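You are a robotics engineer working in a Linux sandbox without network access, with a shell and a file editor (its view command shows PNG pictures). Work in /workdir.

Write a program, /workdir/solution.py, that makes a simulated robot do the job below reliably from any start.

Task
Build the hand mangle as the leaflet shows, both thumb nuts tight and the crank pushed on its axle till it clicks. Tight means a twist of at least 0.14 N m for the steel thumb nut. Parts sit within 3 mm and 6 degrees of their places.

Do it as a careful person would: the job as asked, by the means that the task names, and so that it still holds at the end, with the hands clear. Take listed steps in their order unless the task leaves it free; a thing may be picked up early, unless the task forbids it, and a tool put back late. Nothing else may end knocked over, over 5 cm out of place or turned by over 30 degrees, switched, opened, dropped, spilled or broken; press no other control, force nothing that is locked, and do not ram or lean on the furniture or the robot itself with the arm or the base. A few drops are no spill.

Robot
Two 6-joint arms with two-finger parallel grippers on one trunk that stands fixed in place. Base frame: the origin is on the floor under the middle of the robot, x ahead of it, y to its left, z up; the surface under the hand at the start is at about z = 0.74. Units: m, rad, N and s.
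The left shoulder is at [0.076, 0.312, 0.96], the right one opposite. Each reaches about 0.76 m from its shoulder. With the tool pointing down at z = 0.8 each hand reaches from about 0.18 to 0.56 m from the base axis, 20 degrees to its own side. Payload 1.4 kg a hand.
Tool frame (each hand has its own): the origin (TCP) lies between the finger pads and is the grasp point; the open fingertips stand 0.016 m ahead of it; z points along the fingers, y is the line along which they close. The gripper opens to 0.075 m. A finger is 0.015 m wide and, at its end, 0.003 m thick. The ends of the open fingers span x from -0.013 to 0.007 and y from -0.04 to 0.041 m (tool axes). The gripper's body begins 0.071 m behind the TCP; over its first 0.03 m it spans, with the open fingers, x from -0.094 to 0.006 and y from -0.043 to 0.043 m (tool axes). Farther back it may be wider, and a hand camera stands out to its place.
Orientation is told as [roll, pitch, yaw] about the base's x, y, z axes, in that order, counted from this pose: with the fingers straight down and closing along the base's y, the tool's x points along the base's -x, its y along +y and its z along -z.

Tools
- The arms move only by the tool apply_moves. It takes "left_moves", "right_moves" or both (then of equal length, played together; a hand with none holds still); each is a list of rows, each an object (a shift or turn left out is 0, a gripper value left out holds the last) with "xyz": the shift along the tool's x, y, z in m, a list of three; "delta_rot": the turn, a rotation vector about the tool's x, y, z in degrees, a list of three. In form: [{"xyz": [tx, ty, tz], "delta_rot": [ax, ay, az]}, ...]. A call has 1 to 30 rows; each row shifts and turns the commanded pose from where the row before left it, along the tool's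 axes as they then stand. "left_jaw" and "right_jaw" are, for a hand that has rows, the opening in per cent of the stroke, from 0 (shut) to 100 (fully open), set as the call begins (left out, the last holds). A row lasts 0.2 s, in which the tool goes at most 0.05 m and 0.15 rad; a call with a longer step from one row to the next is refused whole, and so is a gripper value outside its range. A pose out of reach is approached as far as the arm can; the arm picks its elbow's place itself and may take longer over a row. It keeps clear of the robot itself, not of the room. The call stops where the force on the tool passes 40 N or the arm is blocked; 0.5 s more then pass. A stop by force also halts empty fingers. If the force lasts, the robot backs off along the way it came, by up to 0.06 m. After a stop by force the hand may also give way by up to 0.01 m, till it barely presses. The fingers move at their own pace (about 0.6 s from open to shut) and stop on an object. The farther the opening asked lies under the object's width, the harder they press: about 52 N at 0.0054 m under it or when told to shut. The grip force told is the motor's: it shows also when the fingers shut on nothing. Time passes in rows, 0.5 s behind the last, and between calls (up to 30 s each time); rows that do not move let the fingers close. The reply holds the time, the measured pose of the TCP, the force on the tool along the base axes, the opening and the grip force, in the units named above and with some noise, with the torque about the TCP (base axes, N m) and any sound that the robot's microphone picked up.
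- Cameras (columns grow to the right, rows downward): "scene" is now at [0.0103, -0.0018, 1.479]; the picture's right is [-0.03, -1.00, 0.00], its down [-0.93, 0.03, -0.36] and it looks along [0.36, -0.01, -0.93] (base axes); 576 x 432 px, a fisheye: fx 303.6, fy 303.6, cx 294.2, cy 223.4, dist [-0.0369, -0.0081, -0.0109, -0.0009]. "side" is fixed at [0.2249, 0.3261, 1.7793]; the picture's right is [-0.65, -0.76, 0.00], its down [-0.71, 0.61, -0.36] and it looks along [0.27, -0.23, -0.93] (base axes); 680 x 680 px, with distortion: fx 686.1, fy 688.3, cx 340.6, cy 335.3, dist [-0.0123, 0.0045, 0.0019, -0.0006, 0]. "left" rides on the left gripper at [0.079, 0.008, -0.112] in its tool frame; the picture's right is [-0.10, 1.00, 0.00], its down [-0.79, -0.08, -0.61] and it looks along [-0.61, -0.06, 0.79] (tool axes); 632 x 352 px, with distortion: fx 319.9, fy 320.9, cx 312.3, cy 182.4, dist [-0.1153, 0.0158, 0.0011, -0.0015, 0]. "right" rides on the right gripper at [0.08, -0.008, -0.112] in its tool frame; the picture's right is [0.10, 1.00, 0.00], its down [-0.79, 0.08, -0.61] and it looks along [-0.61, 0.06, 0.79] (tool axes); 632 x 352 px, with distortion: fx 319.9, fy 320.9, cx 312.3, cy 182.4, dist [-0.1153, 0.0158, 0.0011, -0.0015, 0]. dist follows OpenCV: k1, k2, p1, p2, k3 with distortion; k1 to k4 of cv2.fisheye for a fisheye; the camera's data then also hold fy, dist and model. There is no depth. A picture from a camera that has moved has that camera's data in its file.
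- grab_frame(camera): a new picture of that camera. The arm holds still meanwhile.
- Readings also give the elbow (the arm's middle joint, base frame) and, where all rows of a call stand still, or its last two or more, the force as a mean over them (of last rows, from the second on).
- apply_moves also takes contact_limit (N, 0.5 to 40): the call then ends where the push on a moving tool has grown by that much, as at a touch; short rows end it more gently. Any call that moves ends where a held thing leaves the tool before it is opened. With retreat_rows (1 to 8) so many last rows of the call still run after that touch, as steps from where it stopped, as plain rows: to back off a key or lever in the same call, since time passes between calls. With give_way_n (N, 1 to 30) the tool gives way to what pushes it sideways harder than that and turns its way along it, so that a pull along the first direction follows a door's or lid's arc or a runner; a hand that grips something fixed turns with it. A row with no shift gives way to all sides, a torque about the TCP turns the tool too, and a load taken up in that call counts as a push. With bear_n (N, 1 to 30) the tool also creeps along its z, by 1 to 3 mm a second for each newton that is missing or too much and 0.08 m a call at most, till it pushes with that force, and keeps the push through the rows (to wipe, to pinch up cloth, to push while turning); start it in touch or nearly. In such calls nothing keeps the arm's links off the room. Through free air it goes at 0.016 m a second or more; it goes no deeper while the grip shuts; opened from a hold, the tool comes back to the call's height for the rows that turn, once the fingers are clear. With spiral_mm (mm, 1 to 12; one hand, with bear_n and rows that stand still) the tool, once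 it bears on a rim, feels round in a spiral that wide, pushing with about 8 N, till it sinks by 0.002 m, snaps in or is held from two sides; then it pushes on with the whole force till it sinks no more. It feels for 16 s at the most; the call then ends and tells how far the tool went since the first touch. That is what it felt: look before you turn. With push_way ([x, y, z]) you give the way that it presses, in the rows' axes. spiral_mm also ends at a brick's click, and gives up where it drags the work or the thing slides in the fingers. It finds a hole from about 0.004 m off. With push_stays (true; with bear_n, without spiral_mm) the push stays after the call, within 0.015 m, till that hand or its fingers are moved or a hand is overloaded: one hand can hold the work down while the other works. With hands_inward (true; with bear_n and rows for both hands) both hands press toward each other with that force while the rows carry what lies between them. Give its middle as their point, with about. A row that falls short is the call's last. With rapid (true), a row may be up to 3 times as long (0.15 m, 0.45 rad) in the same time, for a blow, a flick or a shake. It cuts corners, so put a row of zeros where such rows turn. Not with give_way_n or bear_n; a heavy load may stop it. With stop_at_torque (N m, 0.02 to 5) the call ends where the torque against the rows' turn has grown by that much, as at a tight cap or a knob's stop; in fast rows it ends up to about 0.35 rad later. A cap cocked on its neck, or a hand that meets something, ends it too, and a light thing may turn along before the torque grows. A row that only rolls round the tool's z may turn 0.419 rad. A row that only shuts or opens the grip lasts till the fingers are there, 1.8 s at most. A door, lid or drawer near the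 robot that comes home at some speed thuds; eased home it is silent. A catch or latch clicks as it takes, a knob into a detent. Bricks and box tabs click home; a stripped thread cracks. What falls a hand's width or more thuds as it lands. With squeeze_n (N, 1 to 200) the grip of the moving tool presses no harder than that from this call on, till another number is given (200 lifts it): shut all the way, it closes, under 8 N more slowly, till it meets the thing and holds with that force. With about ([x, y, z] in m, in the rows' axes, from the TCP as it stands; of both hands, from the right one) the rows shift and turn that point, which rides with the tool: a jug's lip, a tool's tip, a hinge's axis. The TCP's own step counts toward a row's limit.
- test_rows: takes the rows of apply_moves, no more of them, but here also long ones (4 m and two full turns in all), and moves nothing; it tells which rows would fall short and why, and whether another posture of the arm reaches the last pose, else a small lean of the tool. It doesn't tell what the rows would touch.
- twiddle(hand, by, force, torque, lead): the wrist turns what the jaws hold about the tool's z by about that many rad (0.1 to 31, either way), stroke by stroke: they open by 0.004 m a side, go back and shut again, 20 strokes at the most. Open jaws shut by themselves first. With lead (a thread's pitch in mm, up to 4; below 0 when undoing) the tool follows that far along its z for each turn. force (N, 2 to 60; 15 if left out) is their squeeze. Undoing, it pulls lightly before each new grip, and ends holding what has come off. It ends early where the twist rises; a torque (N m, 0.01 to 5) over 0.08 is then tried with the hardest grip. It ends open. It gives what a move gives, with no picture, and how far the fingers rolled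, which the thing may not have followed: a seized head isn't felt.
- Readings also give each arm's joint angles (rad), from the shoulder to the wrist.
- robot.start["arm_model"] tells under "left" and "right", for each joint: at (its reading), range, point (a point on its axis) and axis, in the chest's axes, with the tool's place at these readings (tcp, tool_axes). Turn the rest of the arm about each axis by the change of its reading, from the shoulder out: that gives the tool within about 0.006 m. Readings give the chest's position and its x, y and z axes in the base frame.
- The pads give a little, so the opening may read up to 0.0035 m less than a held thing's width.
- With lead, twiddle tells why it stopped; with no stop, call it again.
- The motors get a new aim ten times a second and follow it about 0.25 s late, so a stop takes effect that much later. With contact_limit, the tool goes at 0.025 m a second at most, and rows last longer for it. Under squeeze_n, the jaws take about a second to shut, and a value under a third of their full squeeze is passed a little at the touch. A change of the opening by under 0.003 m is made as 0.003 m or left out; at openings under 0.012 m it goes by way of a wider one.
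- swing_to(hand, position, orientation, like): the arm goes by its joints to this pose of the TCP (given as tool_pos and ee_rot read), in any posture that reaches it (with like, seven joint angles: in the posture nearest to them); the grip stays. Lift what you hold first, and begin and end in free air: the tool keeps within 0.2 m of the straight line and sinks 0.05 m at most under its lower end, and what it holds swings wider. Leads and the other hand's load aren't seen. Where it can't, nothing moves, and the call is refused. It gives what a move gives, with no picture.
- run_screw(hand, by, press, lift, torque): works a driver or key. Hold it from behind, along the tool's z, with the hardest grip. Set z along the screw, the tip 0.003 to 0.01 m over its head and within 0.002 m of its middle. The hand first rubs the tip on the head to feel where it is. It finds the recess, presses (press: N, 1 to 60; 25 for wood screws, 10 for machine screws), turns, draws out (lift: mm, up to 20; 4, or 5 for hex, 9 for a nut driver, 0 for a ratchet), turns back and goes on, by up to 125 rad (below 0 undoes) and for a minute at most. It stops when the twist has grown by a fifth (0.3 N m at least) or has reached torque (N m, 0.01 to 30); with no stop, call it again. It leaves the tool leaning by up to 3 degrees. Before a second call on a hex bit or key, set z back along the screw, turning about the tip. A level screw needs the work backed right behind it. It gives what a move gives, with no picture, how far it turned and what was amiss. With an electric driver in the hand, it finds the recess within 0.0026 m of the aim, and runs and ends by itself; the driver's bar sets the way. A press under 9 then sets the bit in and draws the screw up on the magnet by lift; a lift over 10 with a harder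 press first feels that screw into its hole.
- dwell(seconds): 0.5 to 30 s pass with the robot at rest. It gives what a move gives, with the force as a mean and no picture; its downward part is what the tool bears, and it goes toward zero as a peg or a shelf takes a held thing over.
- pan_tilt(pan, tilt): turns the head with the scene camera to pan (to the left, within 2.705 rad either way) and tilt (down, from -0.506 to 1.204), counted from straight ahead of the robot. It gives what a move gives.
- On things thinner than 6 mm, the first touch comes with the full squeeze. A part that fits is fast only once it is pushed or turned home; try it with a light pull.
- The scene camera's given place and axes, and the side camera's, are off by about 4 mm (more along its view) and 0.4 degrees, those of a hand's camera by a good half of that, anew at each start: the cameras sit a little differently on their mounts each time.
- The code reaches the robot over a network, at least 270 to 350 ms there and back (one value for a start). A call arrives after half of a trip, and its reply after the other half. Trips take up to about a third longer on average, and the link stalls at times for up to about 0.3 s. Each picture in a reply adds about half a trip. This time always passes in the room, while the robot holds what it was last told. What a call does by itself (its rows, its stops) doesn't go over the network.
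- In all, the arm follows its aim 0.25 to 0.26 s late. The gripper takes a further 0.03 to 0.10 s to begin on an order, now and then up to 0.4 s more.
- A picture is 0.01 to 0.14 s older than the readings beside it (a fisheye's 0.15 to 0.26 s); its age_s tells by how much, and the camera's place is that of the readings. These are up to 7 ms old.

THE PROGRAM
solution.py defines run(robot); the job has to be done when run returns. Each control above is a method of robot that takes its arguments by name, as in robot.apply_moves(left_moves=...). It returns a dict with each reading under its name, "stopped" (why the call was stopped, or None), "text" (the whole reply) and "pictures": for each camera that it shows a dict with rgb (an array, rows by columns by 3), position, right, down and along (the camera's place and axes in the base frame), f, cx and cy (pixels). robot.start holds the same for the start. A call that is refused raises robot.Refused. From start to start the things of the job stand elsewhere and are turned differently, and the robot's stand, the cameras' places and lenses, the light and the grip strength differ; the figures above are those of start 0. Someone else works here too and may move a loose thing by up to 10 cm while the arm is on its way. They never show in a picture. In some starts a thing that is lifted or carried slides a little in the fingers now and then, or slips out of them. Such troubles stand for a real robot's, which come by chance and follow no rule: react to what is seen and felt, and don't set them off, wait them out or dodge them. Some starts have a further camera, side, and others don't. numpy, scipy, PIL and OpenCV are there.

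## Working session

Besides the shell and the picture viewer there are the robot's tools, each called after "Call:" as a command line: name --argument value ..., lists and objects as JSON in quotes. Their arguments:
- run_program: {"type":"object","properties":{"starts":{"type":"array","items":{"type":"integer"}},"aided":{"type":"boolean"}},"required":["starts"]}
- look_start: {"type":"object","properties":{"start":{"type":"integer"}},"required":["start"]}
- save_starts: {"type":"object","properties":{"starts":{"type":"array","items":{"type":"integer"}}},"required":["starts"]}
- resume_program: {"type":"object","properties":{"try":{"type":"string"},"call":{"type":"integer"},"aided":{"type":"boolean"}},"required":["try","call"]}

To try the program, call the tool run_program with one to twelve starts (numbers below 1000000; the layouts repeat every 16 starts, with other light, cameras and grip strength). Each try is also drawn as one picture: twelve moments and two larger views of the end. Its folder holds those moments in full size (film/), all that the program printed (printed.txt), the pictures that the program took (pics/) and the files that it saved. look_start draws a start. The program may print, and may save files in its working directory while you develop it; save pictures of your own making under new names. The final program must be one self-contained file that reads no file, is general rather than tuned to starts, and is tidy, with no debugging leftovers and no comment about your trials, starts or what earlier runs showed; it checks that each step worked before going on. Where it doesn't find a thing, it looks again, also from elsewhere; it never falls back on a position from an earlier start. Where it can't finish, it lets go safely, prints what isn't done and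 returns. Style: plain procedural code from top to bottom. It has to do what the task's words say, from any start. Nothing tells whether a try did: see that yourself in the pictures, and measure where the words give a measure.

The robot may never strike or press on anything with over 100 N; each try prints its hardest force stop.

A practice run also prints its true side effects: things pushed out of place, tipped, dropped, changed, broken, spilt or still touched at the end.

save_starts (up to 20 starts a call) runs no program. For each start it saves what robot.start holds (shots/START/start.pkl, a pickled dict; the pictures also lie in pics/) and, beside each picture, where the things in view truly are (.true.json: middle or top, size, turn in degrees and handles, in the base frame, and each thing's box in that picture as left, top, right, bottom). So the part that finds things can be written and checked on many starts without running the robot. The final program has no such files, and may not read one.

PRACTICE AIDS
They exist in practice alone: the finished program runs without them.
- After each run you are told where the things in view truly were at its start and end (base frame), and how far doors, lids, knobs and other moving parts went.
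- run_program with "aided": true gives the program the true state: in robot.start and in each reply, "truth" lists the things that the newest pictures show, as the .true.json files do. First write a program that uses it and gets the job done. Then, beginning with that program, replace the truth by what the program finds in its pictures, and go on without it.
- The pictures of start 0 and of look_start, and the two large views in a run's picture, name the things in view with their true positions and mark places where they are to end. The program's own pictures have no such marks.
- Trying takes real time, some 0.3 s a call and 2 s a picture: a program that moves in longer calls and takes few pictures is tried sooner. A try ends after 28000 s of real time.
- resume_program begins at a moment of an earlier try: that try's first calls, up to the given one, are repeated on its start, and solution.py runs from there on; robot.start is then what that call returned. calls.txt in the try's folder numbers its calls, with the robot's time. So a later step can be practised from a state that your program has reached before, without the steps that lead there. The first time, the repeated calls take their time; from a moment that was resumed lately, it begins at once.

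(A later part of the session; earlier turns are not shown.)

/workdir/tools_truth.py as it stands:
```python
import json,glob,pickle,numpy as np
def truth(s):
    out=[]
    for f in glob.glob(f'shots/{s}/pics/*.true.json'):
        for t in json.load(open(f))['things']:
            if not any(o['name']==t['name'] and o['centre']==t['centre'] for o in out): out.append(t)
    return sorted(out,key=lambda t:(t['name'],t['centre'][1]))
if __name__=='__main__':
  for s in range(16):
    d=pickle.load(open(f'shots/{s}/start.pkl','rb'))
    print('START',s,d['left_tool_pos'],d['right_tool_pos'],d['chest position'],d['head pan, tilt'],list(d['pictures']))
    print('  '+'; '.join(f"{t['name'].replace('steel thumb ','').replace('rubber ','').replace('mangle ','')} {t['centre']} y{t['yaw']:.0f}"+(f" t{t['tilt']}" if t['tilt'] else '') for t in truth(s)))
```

View /workdir/v/a.png

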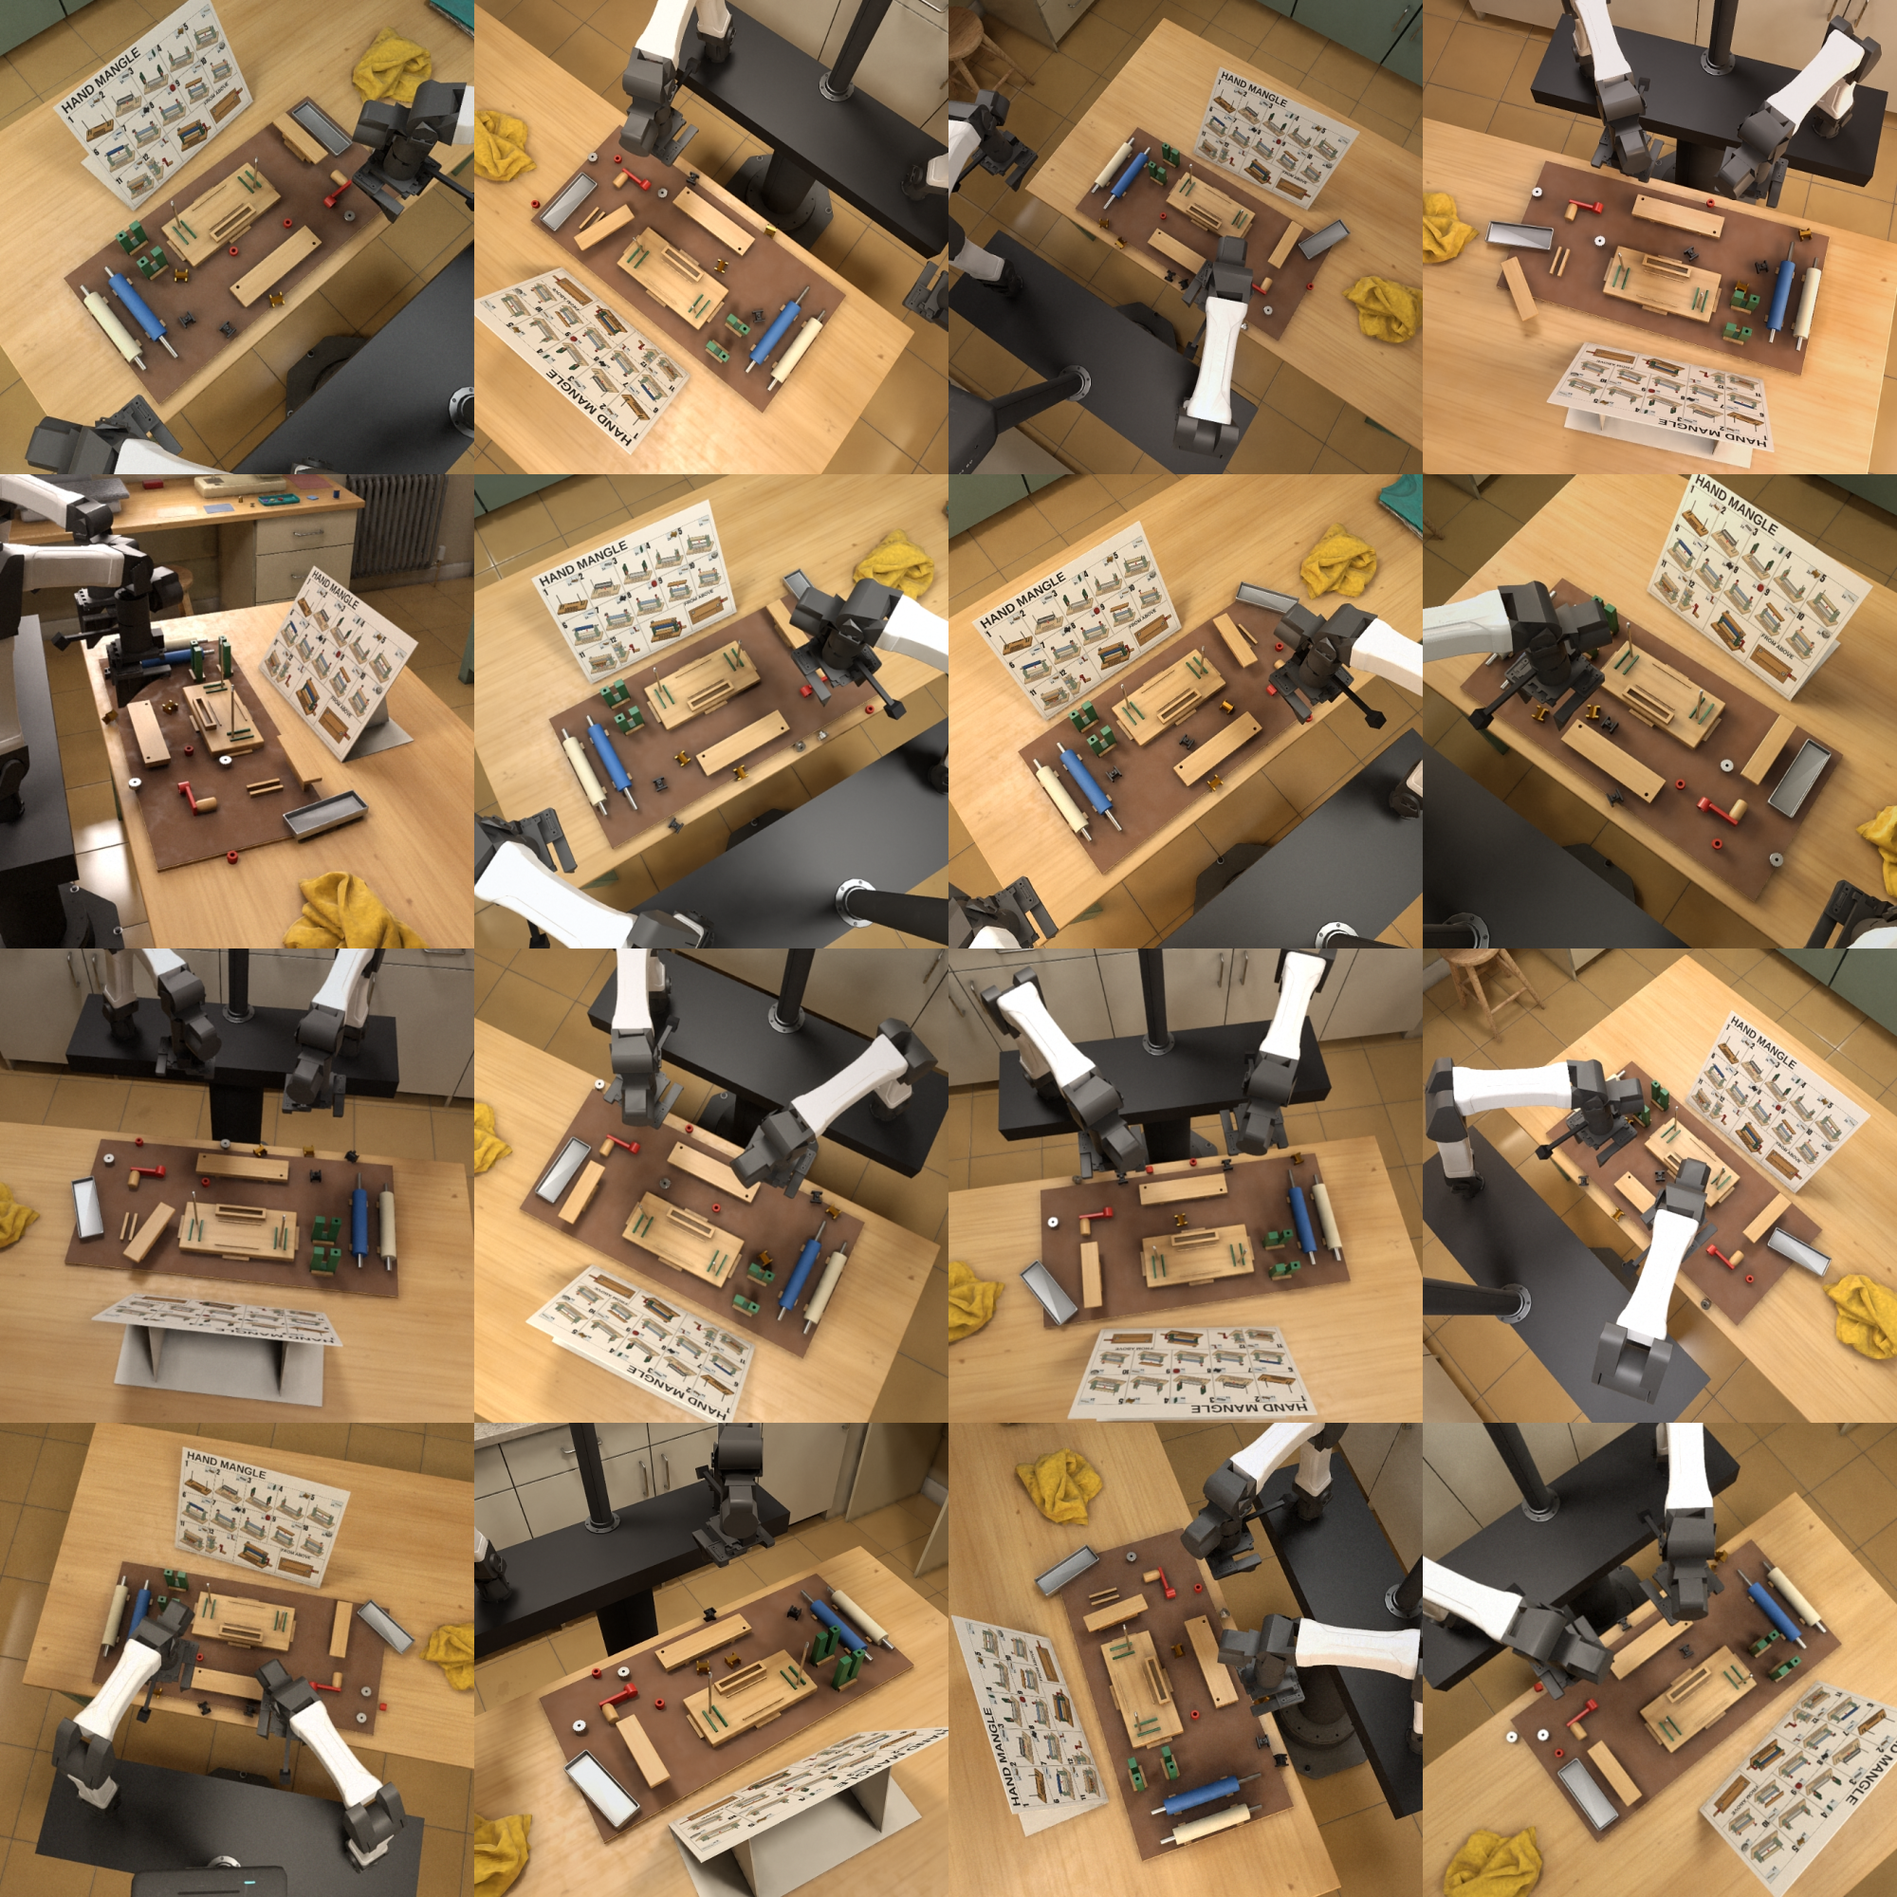

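```bash
mkdir -p /workdir/dev; cd /workdir; mv tools_truth.py dev/; cat > dev/geo.py <<'E'
import numpy as np, cv2, json, pickle
from scipy.spatial.transform import Rotation as Rot
def loadpic(path):
    p=json.load(open(path.replace('.png','.json')))
    p={k:(np.array(v) if isinstance(v,list) else v) for k,v in p.items()}
    p['rgb']=cv2.imread(path)[:,:,::-1].copy()
    return p
def camR(p):
    M=np.array([p['right'],p['down'],p['along']],float).T
    u,s,vt=np.linalg.svd(M); return u@vt
def ray(p,uv):
    K=np.array([[p['f'],0,p['cx']],[0,p['fy'],p['cy']],[0,0,1.]])
    uv=np.array(uv,float).reshape(-1,1,2)
    n=(cv2.fisheye.undistortPoints(uv,K,np.array(p['dist'],float)) if p['model']=='fisheye' else cv2.undistortPoints(uv,K,np.array(p['dist'],float))).reshape(-1,2)
    d=np.c_[n,np.ones(len(n))]@camR(p).T
    return d/np.linalg.norm(d,axis=1)[:,None]
def onz(p,uv,z):
    d=ray(p,uv); o=np.array(p['position'])
    return o+d*((z-o[2])/d[:,2])[:,None]
E
python3 -c "
import sys; sys.path.insert(0,'dev')
from geo import *
np.set_printoptions(precision=4,suppress=True)
p=loadpic('shots/0/pics/000_side.png')
f=lambda a:np.array(a)/2.2+[60,0]
print(onz(p,f([[435,716],[670,592],[378,718],[650,512],[753,620],[478,838]]),0.767))
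print(onz(p,f([[412,640],[677,500]]),0.90))
print(onz(p,f([[70,877],[838,303],[372,1275]]),0.751))
print(onz(p,f([[290,662],[665,320]]),0.74))
print(onz(p,f([[618,905],[858,768]]),0.773))
print(onz(p,f([[250,743],[318,825]]),0.845))
"

```

```text
[[ 0.6195  0.161   0.767 ]
 [ 0.5835 -0.0336  0.767 ]
 [ 0.6451  0.1932  0.767 ]
 [ 0.6443 -0.0669  0.767 ]
 [ 0.5261 -0.0651  0.767 ]
 [ 0.5276  0.1949  0.767 ]]
[[ 0.6184  0.1616  0.9   ]
 [ 0.5844 -0.0348  0.9   ]]
[[ 0.6977  0.4292  0.751 ]
 [ 0.6975 -0.3192  0.751 ]
 [ 0.3486  0.4275  0.751 ]]
[[ 0.7356  0.2124  0.74  ]
 [ 0.7834 -0.2055  0.74  ]]
[[ 0.426   0.1529  0.773 ]
 [ 0.3906 -0.0412  0.773 ]]
[[0.6539 0.2786 0.845 ]
 [0.5788 0.2783 0.845 ]]
```

```bash
cd /workdir; python3 -c "
import pickle,numpy as np
from scipy.spatial.transform import Rotation as Rot
np.set_printoptions(precision=4,suppress=True,linewidth=150)
for s in (0,3,7):
  d=pickle.load(open(f'shots/{s}/start.pkl','rb'))
  for h in ('left','right'):
    m=d['arm_model'][h]
    P=np.array(m['point']);A=np.array(m['axis']);tcp=np.array(m['tcp']);R=np.array(m['tool_axes']).T
    q0=np.array([0,0,0,np.pi/2,0,np.pi/2,0])
    for j in range(6,-1,-1):
        if j==2: continue
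        r=Rot.from_rotvec(A[j]/np.linalg.norm(A[j])*(q0[j]-m['at'][j])).as_matrix()
        for k in range(j+1,7):
            P[k]=P[j]+r@(P[k]-P[j]);A[k]=r@A[k]
        tcp=P[j]+r@(tcp-P[j]);R=r@R
    print(s,h,P[[0,1,3,4,5,6]].ravel(),'\n',A[[0,1,3,4,5,6]].ravel().round(3),'\n',tcp,R.T.ravel())
"

```

```text
0 left [ 0.06    0.3    -0.0409  0.08    0.3    -0.      0.08    0.3     0.264   0.325   0.3     0.324   0.399   0.3     0.3635  0.4343  0.3     0.324 ] 
 [ 0.  0. -1. -0.  1.  0. -0.  1.  0. -0.  1. -0.  0.  0.  1. -1. -0.  0.] 
 [0.5653 0.3    0.28  ] [-0.     -0.0001 -1.     -0.0001  1.     -0.0001  1.      0.     -0.    ]
0 right [ 0.06   -0.3    -0.0409  0.08   -0.3     0.      0.08   -0.2999  0.264   0.325  -0.2999  0.3241  0.399  -0.2999  0.3636  0.4343 -0.3     0.3241] 
 [ 0.  0.  1. -0.  1.  0. -0.  1. -0. -0.  1.  0.  0.  0. -1.  1.  0.  0.] 
 [ 0.5653 -0.2999  0.2801] [ 0.0001  0.     -1.     -0.0001  1.      0.0001  1.      0.0001  0.    ]
3 left [ 0.06    0.3    -0.0409  0.08    0.3     0.      0.0801  0.3     0.264   0.325   0.3     0.324   0.399   0.3     0.3635  0.4343  0.3     0.324 ] 
 [ 0.  0. -1. -0.  1.  0. -0.  1. -0. -0.  1. -0.  0.  0.  1. -1.  0.  0.] 
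 [0.5653 0.3    0.28  ] [-0.0001  0.     -1.      0.0001  1.      0.      1.0001 -0.0001 -0.0001]
3 right [ 0.06   -0.3    -0.0409  0.08   -0.3    -0.      0.08   -0.3     0.264   0.325  -0.2999  0.324   0.399  -0.3     0.3635  0.4343 -0.3     0.324 ] 
 [ 0.  0.  1. -0.  1.  0. -0.  1. -0. -0.  1. -0. -0. -0. -1.  1.  0. -0.] 
 [ 0.5653 -0.2999  0.28  ] [-0.      0.     -1.     -0.0002  1.      0.      1.      0.0002 -0.    ]
7 left [ 0.06    0.3    -0.0409  0.08    0.3     0.      0.08    0.3     0.264   0.3249  0.3     0.324   0.3989  0.3     0.3636  0.4342  0.3     0.3241] 
 [ 0.  0. -1.  0.  1.  0.  0.  1.  0.  0.  1.  0. -0.  0.  1. -1.  0. -0.] 
 [0.5652 0.3    0.2801] [ 0.0001 -0.     -1.      0.0001  1.     -0.      1.     -0.0001  0.0001]
7 right [ 0.06   -0.3    -0.0409  0.0799 -0.3    -0.      0.08   -0.2999  0.264   0.325  -0.3     0.324   0.399  -0.3     0.3634  0.4343 -0.3     0.3239] 
 [ 0.  0.  1. -0.  1.  0. -0.  1. -0. -0.  1.  0. -0. -0. -1.  1. -0. -0.] 
 [ 0.5653 -0.3     0.2799] [-0.0001 -0.0001 -1.     -0.      1.     -0.      1.     -0.     -0.0001]
```

```bash
cd /workdir; cat > dev/kin.py <<'E'
import numpy as np
from scipy.spatial.transform import Rotation as Rot
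R_DOWN=np.diag([-1.,1,-1])
SIDE={'left':1,'right':-1}
QLO=np.array([-2.583,-1.535,0.035,-1.535,0.035,-2.059]);QHI=np.array([3.019,2.059,3.054,1.535,3.106,2.059])
def rv(v): return Rot.from_rotvec(v).as_matrix()
def rx(a): return rv([a,0,0])
def ry(a): return rv([0,a,0])
def rz(a): return rv([0,0,a])
def rpy2R(e): return Rot.from_euler('xyz',e).as_matrix()@R_DOWN
def R2rpy(R): return Rot.from_matrix(R@R_DOWN).as_euler('xyz')
RT=np.array([[0,0,1.],[0,1,0],[-1,0,0]])
def fk(hand,q,full=False):
    s=SIDE[hand]
    p=np.array([0.06,0.3*s,0.96]);R=rz(-s*q[0]);pts=[p]
    p=p+R@[0.02,0,0];R=R@ry(q[1]);pts.append(p)
    p=p+R@[0,0,0.264];R=R@ry(q[2]-np.pi/2);pts.append(p)
    p=p+R@[0.245,0,0.06];R=R@ry(q[3]);pts.append(p)
    p=p+R@[0.074,0,0];R=R@rz(s*(q[4]-np.pi/2))@rx(-s*q[5]);pts.append(p)
    p=p+R@[0.1663,0,-0.044];R=R@RT
    return (p,R,pts) if full else (p,R)
def ik(hand,p,R):
    """joint angles and margin (rad; <0: out of reach)"""
    s=SIDE[hand]
    W=p-R@[0.044,0,0.1663]-[0.06,0.3*s,0.96]
    a=np.arctan2(W[1],W[0]);Rl=rz(-a)@R@RT.T
    z=Rl[:,0]
    pitch=np.arctan2(-z[2],z[0]);yaw=np.arcsin(np.clip(z[1],-1,1))
    M=(ry(pitch)@rz(yaw)).T@Rl
    roll=np.arctan2(M[2,1],M[1,1])
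    r=np.hypot(W[0],W[1])-0.02-0.074*np.cos(pitch);h=W[2]+0.074*np.sin(pitch)
    L1,L2=0.264,np.hypot(0.245,0.06);d=np.hypot(r,h)
    c=(d*d-L1*L1-L2*L2)/(2*L1*L2)
    b=np.arccos(np.clip(c,-1,1))
    q1=np.arctan2(r,h)-np.arctan2(L2*np.sin(b),L1+L2*np.cos(b))
    q2=b+np.arctan2(0.06,0.245)
    q=np.array([-s*a,q1,q2,pitch-q1-q2+np.pi/2,np.pi/2+s*yaw,-s*roll])
    return q,min((q-QLO).min(),(QHI-q).min()),L1+L2-d
E
python3 -c "
import sys; sys.path.insert(0,'dev')
from kin import *; import pickle
np.set_printoptions(precision=4,suppress=True,linewidth=150)
for s in (0,3):
  d=pickle.load(open(f'shots/{s}/start.pkl','rb'))
  for h in ('left','right'):
    q=np.delete(d[h+'_joint angles'],2); p,R=fk(h,q); print(p,R2rpy(R),d[h+'_tool_pos'],d[h+'_ee_rot'],ik(h,p,R),q)
for h,P in (('right',[0.584,-0.035,0.885]),('left',[0.618,0.16,0.885]),('left',[0.584,-0.035,0.885]),('right',[0.6,0.06,0.8]),('left',[0.65,0.265,0.83]),('left',[0.618,0.01,0.885])):
  az=np.arctan2(P[1]-0.3*SIDE[h],P[0]-0.06)
  print(h,P,[(t,round(ik(h,np.array(P),rz(az)@ry(-np.radians(t))@R_DOWN)[2],3)) for t in range(0,70,10)])
"

```

```text
[0.2536 0.4745 0.9702] [0.0091 0.0082 0.01  ] [0.2538, 0.4744, 0.9701] [0.009, 0.007, 0.008] (array([-0.628,  0.089,  1.773,  1.281,  1.583, -0.618]), np.float64(0.254), np.float64(0.14425021064773225)) [-0.628  0.089  1.773  1.281  1.583 -0.618]
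[ 0.2988 -0.1424  0.9737] [0.0088 0.0086 0.014 ] [0.299, -0.1423, 0.9739] [0.009, 0.007, 0.012] (array([0.504, 0.201, 1.63 , 1.314, 1.559, 0.49 ]), np.float64(0.22100000000000053), np.float64(0.11964018968978163)) [0.504 0.201 1.63  1.314 1.559 0.49 ]
[0.3009 0.1452 1.0098] [-0.0104 -0.0008 -0.005 ] [0.3009, 0.145, 1.0096] [-0.01, 0.0, -0.005] (array([0.494, 0.201, 1.485, 1.45 , 1.562, 0.489]), np.float64(0.08500000000000041), np.float64(0.09675280822805227)) [0.494 0.201 1.485 1.45  1.562 0.489]
[ 0.3137 -0.1103  0.9742] [ 0.0007 -0.0015  0.016 ] [0.3133, -0.1105, 0.9739] [0.0, 0.0, 0.016] (array([0.569, 0.311, 1.487, 1.342, 1.571, 0.553]), np.float64(0.1930000000000005), np.float64(0.09705378847122775)) [0.569 0.311 1.487 1.342 1.571 0.553]
right [0.584, -0.035, 0.885] [(0, np.float64(-0.117)), (10, np.float64(-0.077)), (20, np.float64(-0.036)), (30, np.float64(0.007)), (40, np.float64(0.049)), (50, np.float64(0.09)), (60, np.float64(0.126))]
left [0.618, 0.16, 0.885] [(0, np.float64(-0.105)), (10, np.float64(-0.066)), (20, np.float64(-0.024)), (30, np.float64(0.018)), (40, np.float64(0.061)), (50, np.float64(0.101)), (60, np.float64(0.138))]
left [0.584, -0.035, 0.885] [(0, np.float64(-0.151)), (10, np.float64(-0.111)), (20, np.float64(-0.069)), (30, np.float64(-0.026)), (40, np.float64(0.016)), (50, np.float64(0.056)), (60, np.float64(0.092))]
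right [0.6, 0.06, 0.8] [(0, np.float64(-0.162)), (10, np.float64(-0.12)), (20, np.float64(-0.077)), (30, np.float64(-0.035)), (40, np.float64(0.005)), (50, np.float64(0.042)), (60, np.float64(0.073))]
left [0.65, 0.265, 0.83] [(0, np.float64(-0.109)), (10, np.float64(-0.068)), (20, np.float64(-0.025)), (30, np.float64(0.017)), (40, np.float64(0.058)), (50, np.float64(0.097)), (60, np.float64(0.13))]
left [0.618, 0.01, 0.885] [(0, np.float64(-0.157)), (10, np.float64(-0.117)), (20, np.float64(-0.075)), (30, np.float64(-0.033)), (40, np.float64(0.009)), (50, np.float64(0.049)), (60, np.float64(0.085))]
```

```bash
cd /workdir; cat > dev/exp_lib.py <<'E'
import json, pickle, cv2
CAM_P={'left':np.array([0.079,0.008,-0.112]),'right':np.array([0.08,-0.008,-0.112])}
def _o(M):
    u,s,vt=np.linalg.svd(np.array(M,float).T); return u@vt
CAM_R={'left':_o([[-0.10,1,0],[-0.79,-0.08,-0.61],[-0.61,-0.06,0.79]]),'right':_o([[0.10,1,0],[-0.79,0.08,-0.61],[-0.61,0.06,0.79]])}
def view_pose(hand,target,dist,az,el):
    az,el=np.radians(az),np.radians(el)
    al=np.array([np.cos(az)*np.cos(el),np.sin(az)*np.cos(el),-np.sin(el)])
    rt=np.array([-np.sin(az),np.cos(az),0]);dn=np.cross(al,rt)
    R=np.c_[rt,dn,al]@CAM_R[hand].T
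    return np.array(target)-dist*al-R@CAM_P[hand],R
LOG=[]
def keep(name,r):
    LOG.append((name,r))
    pickle.dump(LOG,open('log.pkl','wb'))
def swing(robot,hand,p,R):
    return robot.swing_to(hand=hand,position=[float(x) for x in p],orientation=[float(x) for x in R2rpy(R)])
E
cat > dev/e1.py <<'E'
def run(robot):
    keep('start',robot.start)
    def shot(hand,name,target,dist,az,el):
        p,R=view_pose(hand,target,dist,az,el)
        q,m,rr=ik(hand,p,R)
        print(name,p.round(3),q.round(2),round(m,2),round(rr,3))
        if m<0.03 or rr<0.005: print('skip'); return
        try:
            r=swing(robot,hand,p,R)
        except robot.Refused as e:
            print('refused',e); return
        r=robot.grab_frame(camera=hand)
        if len(LOG)<2: print(r['text'],list(r))
        print('  got',r.get(hand+'_tool_pos'),r.get(hand+'_ee_rot'),R2rpy(R).round(3))
        keep(name,r)
    swing(robot,'right',[0.3,-0.35,1.05],R_DOWN@ry(0.3))
    shot('left','up',[0.6,0.3,0.8],0.35,0,45)
    shot('left','leaf1',[0.81,0.12,0.93],0.17,-5,22)
    shot('left','leaf2',[0.79,0.12,0.84],0.21,-5,32)
    shot('left','leaf3',[0.82,0.0,0.93],0.17,-10,22)
    shot('left','leaf4',[0.80,0.0,0.84],0.21,-10,32)
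    shot('left','base1',[0.6,0.06,0.78],0.26,-15,45)
    shot('left','frames',[0.61,0.265,0.8],0.2,0,45)
    shot('left','frames2',[0.61,0.265,0.8],0.2,-35,35)
    shot('left','rollers',[0.52,0.38,0.77],0.22,0,55)
    shot('left','rollers2',[0.42,0.35,0.77],0.17,0,35)
    shot('left','ub',[0.441,0.283,0.765],0.16,-20,35)
    shot('left','lb',[0.524,0.233,0.76],0.16,-10,35)
    swing(robot,'left',[0.3,0.4,1.05],R_DOWN@ry(0.3))
    shot('right','up',[0.6,-0.2,0.8],0.35,0,45)
    shot('right','leaf5',[0.83,-0.11,0.93],0.17,8,22)
    shot('right','leaf6',[0.81,-0.11,0.84],0.21,8,32)
    shot('right','base2',[0.6,0.06,0.78],0.26,25,45)
    shot('right','apron',[0.595,-0.2,0.77],0.2,0,40)
    shot('right','apron2',[0.595,-0.2,0.77],0.2,45,30)
    shot('right','crank',[0.458,-0.17,0.763],0.16,0,30)
    shot('right','crank2',[0.43,-0.16,0.763],0.17,30,50)
    shot('right','nut',[0.464,-0.326,0.751],0.16,20,35)
    shot('right','bar',[0.405,0.06,0.766],0.2,30,35)
    swing(robot,'right',[0.3,-0.35,1.05],R_DOWN@ry(0.3))
E
cat dev/kin.py dev/exp_lib.py dev/e1.py > solution.py; python3 -c "
exec(open('solution.py').read())
print(R2rpy(R_DOWN@ry(0.3)))
print(view_pose('left',[0.6,0.3,0.8],0.35,0,45))
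for a in ([0.81,0.12,0.93],0.17,-5,22),([0.79,0.12,0.84],0.21,-5,32),([0.441,0.283,0.765],0.16,-20,35),([0.458,-0.17,0.763],0.16,0,30): print(view_pose('left',*a))
"
```

```text
[0.  0.3 0. ]
(array([0.4455578 , 0.29982956, 0.94653408]), array([[-9.86904655e-01, -9.86902196e-02,  1.27590916e-01],
       [-9.95926380e-02,  9.95028050e-01, -6.96768646e-04],
       [-1.26887777e-01, -1.33947602e-02, -9.91826634e-01]]))
(array([0.77758179, 0.12266513, 0.93711077]), array([[-0.86428333,  0.00143711,  0.50300325],
       [-0.02435807,  0.99870317, -0.04470651],
       [-0.50241518, -0.05089128, -0.86312749]]))
(array([0.7255113 , 0.12547093, 0.87384779]), array([[-0.93819628, -0.00607077,  0.3460504 ],
       [-0.01789153,  0.99936002, -0.03097492],
       [-0.34564089, -0.03525192, -0.93770447]]))
(array([0.42036021, 0.29033089, 0.77350977]), array([[-0.92665559,  0.25117577,  0.27967866],
       [ 0.23129078,  0.96746623, -0.10253619],
       [-0.29633426, -0.03032864, -0.95460263]]))
(array([ 0.4354393 , -0.17017044,  0.76956847]), array([[-9.20435721e-01, -9.18606128e-02,  3.79946984e-01],
       [-9.95926380e-02,  9.95028050e-01, -6.96768646e-04],
       [-3.77993901e-01, -3.84812532e-02, -9.25008002e-01]]))
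```

```bash
cd /workdir; python3 - <<'E'
s=open('dev/exp_lib.py').read()
s=s.replace("def view_pose(hand,target,dist,az,el):","def view_pose(hand,target,dist,az,el,roll=0,up=0):").replace("R=np.c_[rt,dn,al]@CAM_R[hand].T\n    return np.array(target)-dist*al-R@CAM_P[hand],R","R=np.c_[rt,dn,al]@rz(np.radians(roll))@rx(-np.radians(up))@CAM_R[hand].T\n    return np.array(target)-dist*al-R@CAM_P[hand],R")
open('dev/exp_lib.py','w').write(s)
E
cat > dev/e1.py <<'E'
V=[('left','up',[0.6,0.3,0.8],0.35,0,45),
('left','leaf1',[0.80,0.12,0.89],0.24,-25,20,0,18),
('left','leaf2',[0.81,0.0,0.89],0.30,-30,16,0,18),
('left','base1',[0.6,0.06,0.78],0.28,-20,45,0,10),
('left','frames',[0.61,0.265,0.8],0.2,0,45,0,15),
('left','frames2',[0.61,0.265,0.8],0.2,-45,35,0,15),
('left','rollers',[0.52,0.38,0.77],0.24,0,55,0,10),
('left','rollers2',[0.40,0.35,0.77],0.14,0,40,0,20),
('left','ub',[0.441,0.283,0.765],0.12,-20,35,0,22),
('left','lb',[0.524,0.233,0.76],0.12,-10,40,0,22),
('left','home',[0.4,0.42,0.8],0.35,0,55),
('right','up',[0.6,-0.2,0.8],0.35,0,45),
('right','leaf5',[0.83,-0.11,0.89],0.26,25,18,0,18),
('right','base2',[0.6,0.06,0.78],0.28,30,45,0,10),
('right','apron',[0.595,-0.2,0.77],0.2,0,40,0,15),
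('right','apron2',[0.595,-0.2,0.77],0.2,55,25,0,20),
('right','crank',[0.458,-0.17,0.763],0.12,0,30,0,22),
('right','crank2',[0.43,-0.16,0.763],0.14,50,50,0,20),
('right','nut',[0.464,-0.326,0.751],0.12,20,35,0,22),
('right','bar',[0.405,0.06,0.766],0.2,40,35,0,15),
('right','home',[0.4,-0.42,0.8],0.35,0,55)]
def run(robot):
    keep('start',robot.start)
    swing(robot,'right',[0.3,-0.35,1.0],R_DOWN)
    for hand,name,*a in V:
        p,R=view_pose(hand,*a)
        q,m,rr=ik(hand,p,R)
        if m<0.03 or rr<0.005: print('skip',name); continue
        try:
            r=swing(robot,hand,p,R)
        except robot.Refused as e:
            print('refused',name,e); continue
        if len(LOG)<2: print(r['text'],list(r))
        r=robot.grab_frame(camera=hand)
        if len(LOG)<2: print(r['text'],list(r))
        print(name,p.round(4),'got',r.get(hand+'_tool_pos'),r.get(hand+'_ee_rot'),R2rpy(R).round(3))
        keep(name,r)
E
cat dev/kin.py dev/exp_lib.py dev/e1.py > solution.py; python3 -c "
exec(open('solution.py').read())
for h,n,*a in V:
    p,R=view_pose(h,*a);q,m,rr=ik(h,p,R);print(n,p.round(3),(p+R@CAM_P[h]).round(3),R[:,2].round(2),q.round(2),round(m,2),round(rr,3))
"
```

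```text
up [0.446 0.3   0.947] [0.353 0.3   1.047] [ 0.13 -0.   -0.99] [-0.01  0.5   1.32  1.2   1.57  0.09] 0.34 0.073
leaf1 [0.72  0.157 0.962] [0.596 0.215 0.972] [ 0.7  -0.33 -0.64] [ 0.17  1.21  0.24  0.83  1.36 -0.07] 0.21 -0.021
leaf2 [0.679 0.075 0.972] [0.56  0.144 0.973] [ 0.7  -0.41 -0.58] [ 0.31  1.02  0.59  0.6   1.39 -0.03] 0.55 0.008
base1 [0.516 0.09  0.895] [0.414 0.128 0.978] [ 0.28 -0.1  -0.95] [0.42 0.86 0.93 1.05 1.59 0.17] 0.49 0.03
frames [0.585 0.265 0.868] [0.469 0.265 0.941] [ 0.38 -0.   -0.93] [0.06 0.88 1.02 0.86 1.59 0.16] 0.68 0.038
frames2 [0.584 0.291 0.863] [0.494 0.381 0.915] [ 0.38 -0.38 -0.84] [-0.06  0.83  1.16  0.76  1.16 -0.66] 0.78 0.053
rollers [0.475 0.38  0.866] [0.382 0.38  0.967] [ 0.13 -0.   -0.99] [-0.19  0.7   1.32  0.99  1.55 -0.09] 0.54 0.074
rollers2 [0.42  0.35  0.808] [0.293 0.35  0.86 ] [ 0.53 -0.   -0.84] [-0.17  0.29  2.31 -0.01  1.48 -0.05] 0.75 0.252
ub [0.473 0.271 0.798] [0.349 0.317 0.834] [ 0.6  -0.22 -0.77] [ 0.    0.44  2.2  -0.16  1.35 -0.17] 0.85 0.229
lb [0.56  0.226 0.789] [0.433 0.249 0.837] [ 0.56 -0.1  -0.83] [0.13 0.74 1.67 0.13 1.55 0.06] 1.32 0.126
home [0.273 0.42  0.971] [0.199 0.42  1.087] [-0.05 -0.   -1.  ] [-0.44  0.09  1.78  1.32  1.59 -0.34] 0.22 0.145
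up [ 0.447 -0.2    0.947] [ 0.353 -0.2    1.047] [ 0.13  0.   -0.99] [0.23 0.55 1.24 1.23 1.6  0.33] 0.31 0.063
leaf5 [ 0.731 -0.156  0.966] [ 0.606 -0.215  0.97 ] [ 0.72  0.34 -0.61] [ 0.16  1.22  0.24  0.79  1.36 -0.07] 0.21 -0.025
base2 [0.524 0.016 0.895] [ 0.429 -0.039  0.978] [ 0.26  0.15 -0.95] [0.59 1.24 0.24 1.36 1.59 0.16] 0.17 -0.025
apron [ 0.565 -0.2    0.836] [ 0.442 -0.2    0.899] [ 0.46  0.   -0.89] [0.2  0.77 1.36 0.54 1.66 0.28] 0.99 0.079
apron2 [ 0.569 -0.236  0.838] [ 0.491 -0.348  0.855] [ 0.42  0.6  -0.68] [-0.03  0.73  1.54  0.34  0.91 -0.7 ] 0.87 0.105
crank [ 0.49  -0.17   0.799] [ 0.354 -0.17   0.823] [ 0.7   0.   -0.72] [ 0.35  0.51  2.14 -0.25  1.81  0.35] 0.91 0.216
crank2 [ 0.447 -0.139  0.797] [ 0.372 -0.229  0.87 ] [ 0.24  0.29 -0.93] [ 0.36  0.59  1.81  0.39  1.38 -0.38] 1.14 0.151
nut [ 0.497 -0.314  0.784] [ 0.372 -0.36   0.82 ] [ 0.6   0.22 -0.77] [-0.11  0.55  2.08 -0.12  1.28 -0.27] 0.97 0.204
bar [0.377 0.037 0.829] [ 0.279 -0.045  0.881] [ 0.41  0.34 -0.84] [0.82 0.54 1.82 0.22 1.63 0.2 ] 1.24 0.152
home [ 0.274 -0.42   0.971] [ 0.199 -0.42   1.087] [-0.05  0.   -1.  ] [-0.44  0.09  1.77  1.32  1.59 -0.34] 0.22 0.144
```

```bash
cd /workdir; sed -i "s/\[0.80,0.12,0.89\],0.24,-25,20,0,18/[0.80,0.12,0.89],0.25,-25,13,0,20/; s/\[0.83,-0.11,0.89\],0.26,25,18,0,18/[0.83,-0.11,0.89],0.27,25,11,0,20/; s/\[0.6,0.06,0.78\],0.28,30,45,0,10/[0.6,0.06,0.78],0.29,35,38,0,13/" dev/e1.py; cat dev/kin.py dev/exp_lib.py dev/e1.py > solution.py; python3 -c "
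exec(open('solution.py').read())
for h,n,*a in V:
  if n in('leaf1','leaf5','base2'):
    p,R=view_pose(h,*a);q,m,rr=ik(h,p,R);print(n,p.round(3),(p+R@CAM_P[h]).round(3),R[:,2].round(2),q.round(2),round(m,2),round(rr,3))
"
```

```text
leaf1 [0.703 0.165 0.957] [0.579 0.223 0.946] [ 0.78 -0.36 -0.51] [ 0.15  0.9   0.94  0.29  1.32 -0.05] 0.9 0.031
leaf5 [ 0.714 -0.164  0.958] [ 0.59  -0.222  0.942] [ 0.79  0.37 -0.48] [ 0.14  0.93  0.9   0.26  1.32 -0.04] 0.86 0.028
base2 [ 0.513 -0.001  0.896] [ 0.413 -0.071  0.959] [ 0.38  0.26 -0.89] [0.57 0.86 0.96 0.84 1.55 0.07] 0.69 0.033
```

Call:
run_program --starts '[0]' --aided true

```text
start 0: the program ran to its end; ended at 41 s after 43 calls; force stops 0; side effects: none; picture: runs/002_start0/film.png
truly, at the start (base frame, m): drip pan middle [0.595, -0.265, 0.76], turned 0.0 degrees; side frame middle [0.65, 0.265, 0.798], turned 0.0 degrees; lower bearing middle [0.524, 0.233, 0.76], turned 48.0 degrees; upper bearing middle [0.369, 0.231, 0.765], turned -175.0 degrees; rubber buffer middle [0.493, 0.109, 0.759], turned -171.0 degrees; side frame middle [0.575, 0.265, 0.798], turned 0.0 degrees; lower bearing middle [0.348, 0.11, 0.76], turned -114.0 degrees; upper bearing middle [0.441, 0.283, 0.765], turned 85.0 degrees; rubber buffer middle [0.464, -0.029, 0.759], turned 147.0 degrees; lower roller middle [0.53, 0.411, 0.768], turned -90.0 degrees; upper roller middle [0.519, 0.347, 0.768], turned -90.0 degrees; pressure bar middle [0.405, 0.06, 0.766], turned -90.0 degrees; feed apron middle [0.595, -0.185, 0.779], turned 0.0 degrees; steel thumb nut middle [0.384, -0.148, 0.759], turned 179.0 degrees; steel thumb nut middle [0.464, -0.326, 0.751], turned -114.0 degrees; mangle crank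 middle [0.458, -0.17, 0.763], turned -90.0 degrees
truly, at the end (base frame, m): drip pan middle [0.552, -0.203, 0.76], turned -12.0 degrees; side frame middle [0.636, 0.309, 0.798], turned -4.0 degrees; lower bearing middle [0.508, 0.285, 0.76], turned 44.0 degrees; upper bearing middle [0.354, 0.293, 0.765], turned -179.0 degrees; rubber buffer middle [0.469, 0.164, 0.759], turned -175.0 degrees; side frame middle [0.561, 0.314, 0.798], turned -4.0 degrees; lower bearing middle [0.325, 0.174, 0.76], turned -118.0 degrees; upper bearing middle [0.429, 0.34, 0.765], turned 81.0 degrees; rubber buffer middle [0.431, 0.028, 0.759], turned 143.0 degrees; lower roller middle [0.526, 0.461, 0.768], turned -94.0 degrees; upper roller middle [0.511, 0.398, 0.768], turned -94.0 degrees; pressure bar middle [0.376, 0.128, 0.766], turned -94.0 degrees; feed apron middle [0.55, -0.136, 0.779], turned -4.0 degrees; steel thumb nut middle [0.343, -0.084, 0.759], turned 176.0 degrees; steel thumb nut middle [0.465, -0.324, 0.751], turned -115.0 degrees; mangle crank middle [0.439, -0.183, 0.763], turned -103.0 degrees
.3, -0.6]
left_torque: [0.07, 0.0, -0.01]
left_opening: 0.075
left_gripper_force: 0.1
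left_joint angles: [-0.002, 0.483, 0.0, 1.339, 1.196, 1.564, 0.038]
left_elbow: [0.2029, 0.2998, 1.194]
right_tool_pos: [0.3046, -0.3512, 0.9991]
right_ee_rot: [-0.003, -0.005, -0.007]
right_contact_force: [2.2, -0.3, 0.6]
right_torque: [-0.06, -0.02, -0.05]
right_opening: 0.075
right_gripper_force: 0.0
right_joint angles: [-0.175, 0.075, 0.0, 1.67, 1.389, 1.574, -0.168]
right_elbow: [0.099, -0.3069, 1.223]
chest position: [-0.0001, 0.0002, 0.9599]
chest axes: [[1.0, -0.0001, 0.0], [0.0001, 1.0, 0.0], [0.0, 0.0, 1.0]]
head pan, tilt: [-0.031, 1.201] ['stopped', 'text', 'time', 'left_tool_pos', 'left_ee_rot', 'left_contact_force', 'left_torque', 'left_opening', 'left_gripper_force', 'left_joint angles', 'left_elbow', 'right_tool_pos', 'right_ee_rot', 'right_contact_force', 'right_torque', 'right_opening', 'right_gripper_force', 'right_joint angles', 'right_elbow', 'chest position', 'chest axes', 'head pan, tilt', 'truth', 'pictures']
taken ['stopped', 'text', 'taken', 'truth', 'pictures']
up [0.4456 0.2998 0.9465] got None None [-0.014 -0.127  0.101]
leaf1 [0.7032 0.165  0.9574] got None None [-0.167 -1.027 -0.243]
leaf2 [0.6791 0.0754 0.9719] got None None [-0.139 -0.941 -0.354]
base1 [0.5165 0.0902 0.8947] got None None [-0.032 -0.301 -0.245]
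frames [0.5846 0.2648 0.868 ] got None None [-0.042 -0.388  0.108]
frames2 [0.5838 0.2909 0.8625] got None None [-0.064 -0.561 -0.667]
rollers [0.4754 0.3798 0.8656] got None None [-0.014 -0.127  0.101]
rollers2 [0.4197 0.3498 0.8078] got None None [-0.064 -0.561  0.118]
ub [0.473  0.2712 0.7975] got None None [-0.082 -0.682 -0.22 ]
lb [0.5602 0.2264 0.7894] got None None [-0.069 -0.596 -0.054]
home [0.2733 0.4198 0.9711] got None None [0.004 0.046 0.1  ]
up [ 0.4465 -0.1999  0.9467] got None None [ 0.014 -0.127 -0.101]
leaf5 [ 0.7138 -0.1641  0.9583] got None None [ 0.181 -1.061  0.231]
base2 [ 5.134e-01 -6.000e-04  8.960e-01] got None None [ 0.052 -0.474  0.499]
apron [ 0.5646 -0.1999  0.836 ] got None None [ 0.052 -0.474 -0.112]
apron2 [ 0.5695 -0.2363  0.8377] got None None [ 0.108 -0.821  0.813]
crank [ 0.4899 -0.1699  0.7991] got None None [ 0.098 -0.769 -0.139]
crank2 [ 0.4473 -0.1393  0.7972] got None None [ 0.042 -0.388  0.765]
nut [ 0.4967 -0.314   0.7842] got None None [ 0.082 -0.682  0.22 ]
bar [0.3774 0.0369 0.8291] got None None [ 0.064 -0.561  0.58 ]
home [ 0.2743 -0.4199  0.9711] got None None [-0.004  0.046 -0.1  ]
```

View /workdir/runs/002_start0/film.png

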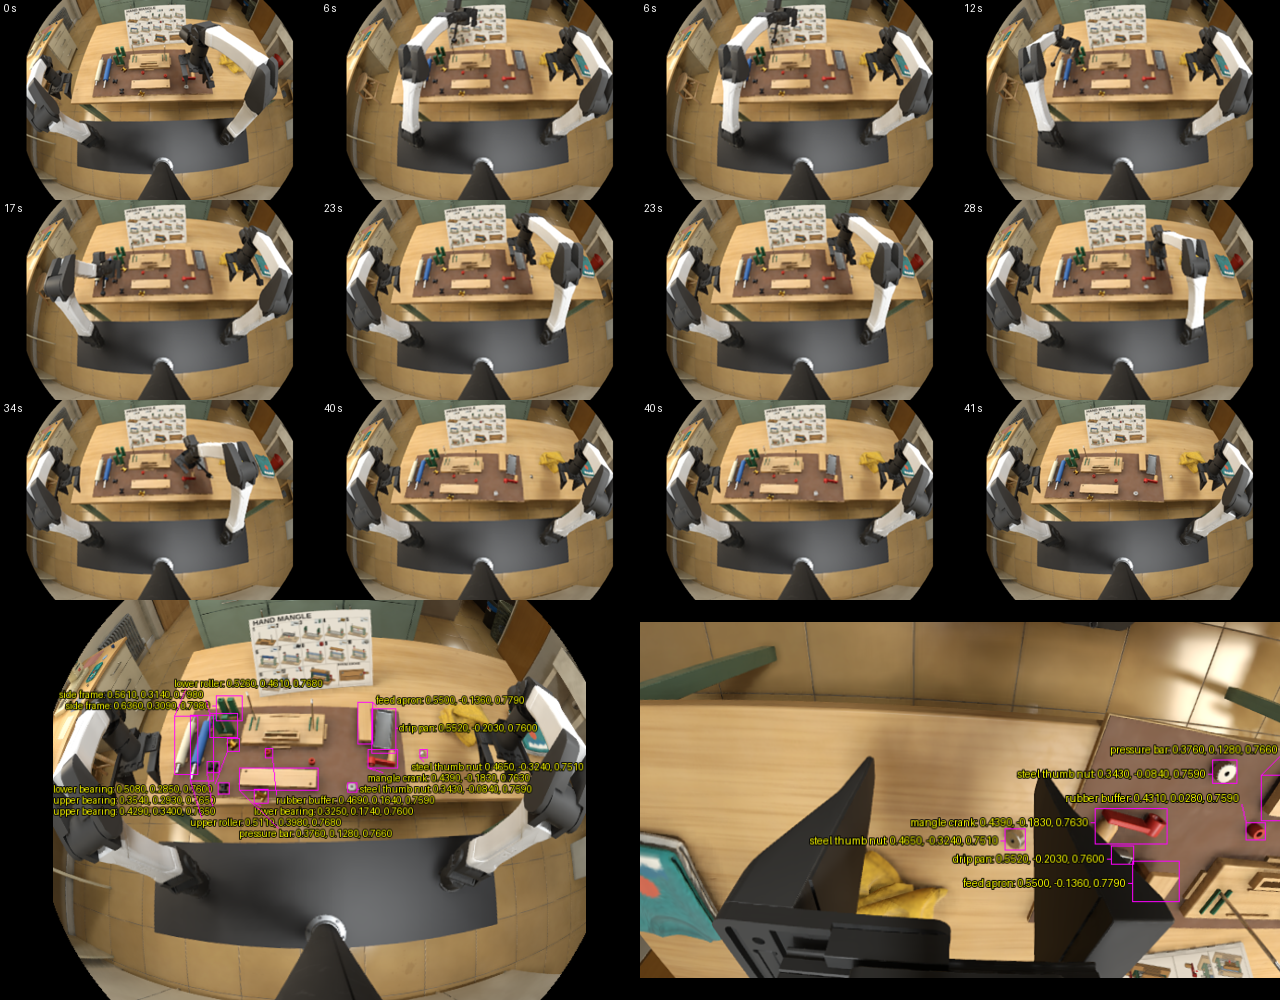

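```bash
cd /workdir/runs/002_start0; ls . film pics | head -120 | tr '\n' ' '; cat calls.txt | head -50
```

```text
.: calls.txt film film.png log.pkl pics printed.txt solution.py  film: 00_0s.png 01_6s.png 02_6s.png 03_12s.png 04_17s.png 05_23s.png 06_23s.png 07_28s.png 08_34s.png 09_40s.png 10_40s.png 11_41s.png  pics: 000_left.json 000_left.png 000_right.json 000_right.png 000_scene.json 000_scene.png 000_side.json 000_side.png 003_left.json 003_left.png 005_left.json 005_left.png 008_left.json 008_left.png 010_left.json 010_left.png 012_left.json 012_left.png 015_left.json 015_left.png 017_left.json 017_left.png 019_left.json 019_left.png 022_left.json 022_left.png 024_left.json 024_left.png 026_left.json 026_left.png 029_right.json 029_right.png 031_right.json 031_right.png 033_right.json 033_right.png 036_right.json 036_right.png 038_right.json 038_right.png 040_right.json 040_right.png 043_right.json 043_right.png 045_right.json 045_right.png 047_right.json 047_right.png 050_right.json 050_right.png 1 1.4 s swing_to
2 2.8 s swing_to
3 3.1 s grab_frame
4 4.7 s swing_to
5 5.0 s grab_frame
6 6.4 s swing_to
7 6.7 s grab_frame
8 8.1 s swing_to
9 8.4 s grab_frame
10 9.8 s swing_to
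11 10.1 s grab_frame
12 11.6 s swing_to
13 11.9 s grab_frame
14 13.3 s swing_to
15 13.7 s grab_frame
16 15.5 s swing_to
17 15.8 s grab_frame
18 17.1 s swing_to
19 17.4 s grab_frame
20 18.9 s swing_to
21 19.3 s grab_frame
22 20.9 s swing_to
23 21.2 s grab_frame
24 22.7 s swing_to
25 23.1 s grab_frame
26 24.6 s swing_to
27 25.0 s grab_frame
28 26.5 s swing_to
29 26.9 s grab_frame
30 28.3 s swing_to
31 28.6 s grab_frame
32 30.2 s swing_to
33 30.5 s grab_frame
34 32.1 s swing_to
35 32.4 s grab_frame
36 33.9 s swing_to
37 34.2 s grab_frame
38 35.8 s swing_to
39 36.1 s grab_frame
40 38.1 s swing_to
41 38.5 s grab_frame
42 40.3 s swing_to
43 40.7 s grab_frame
```

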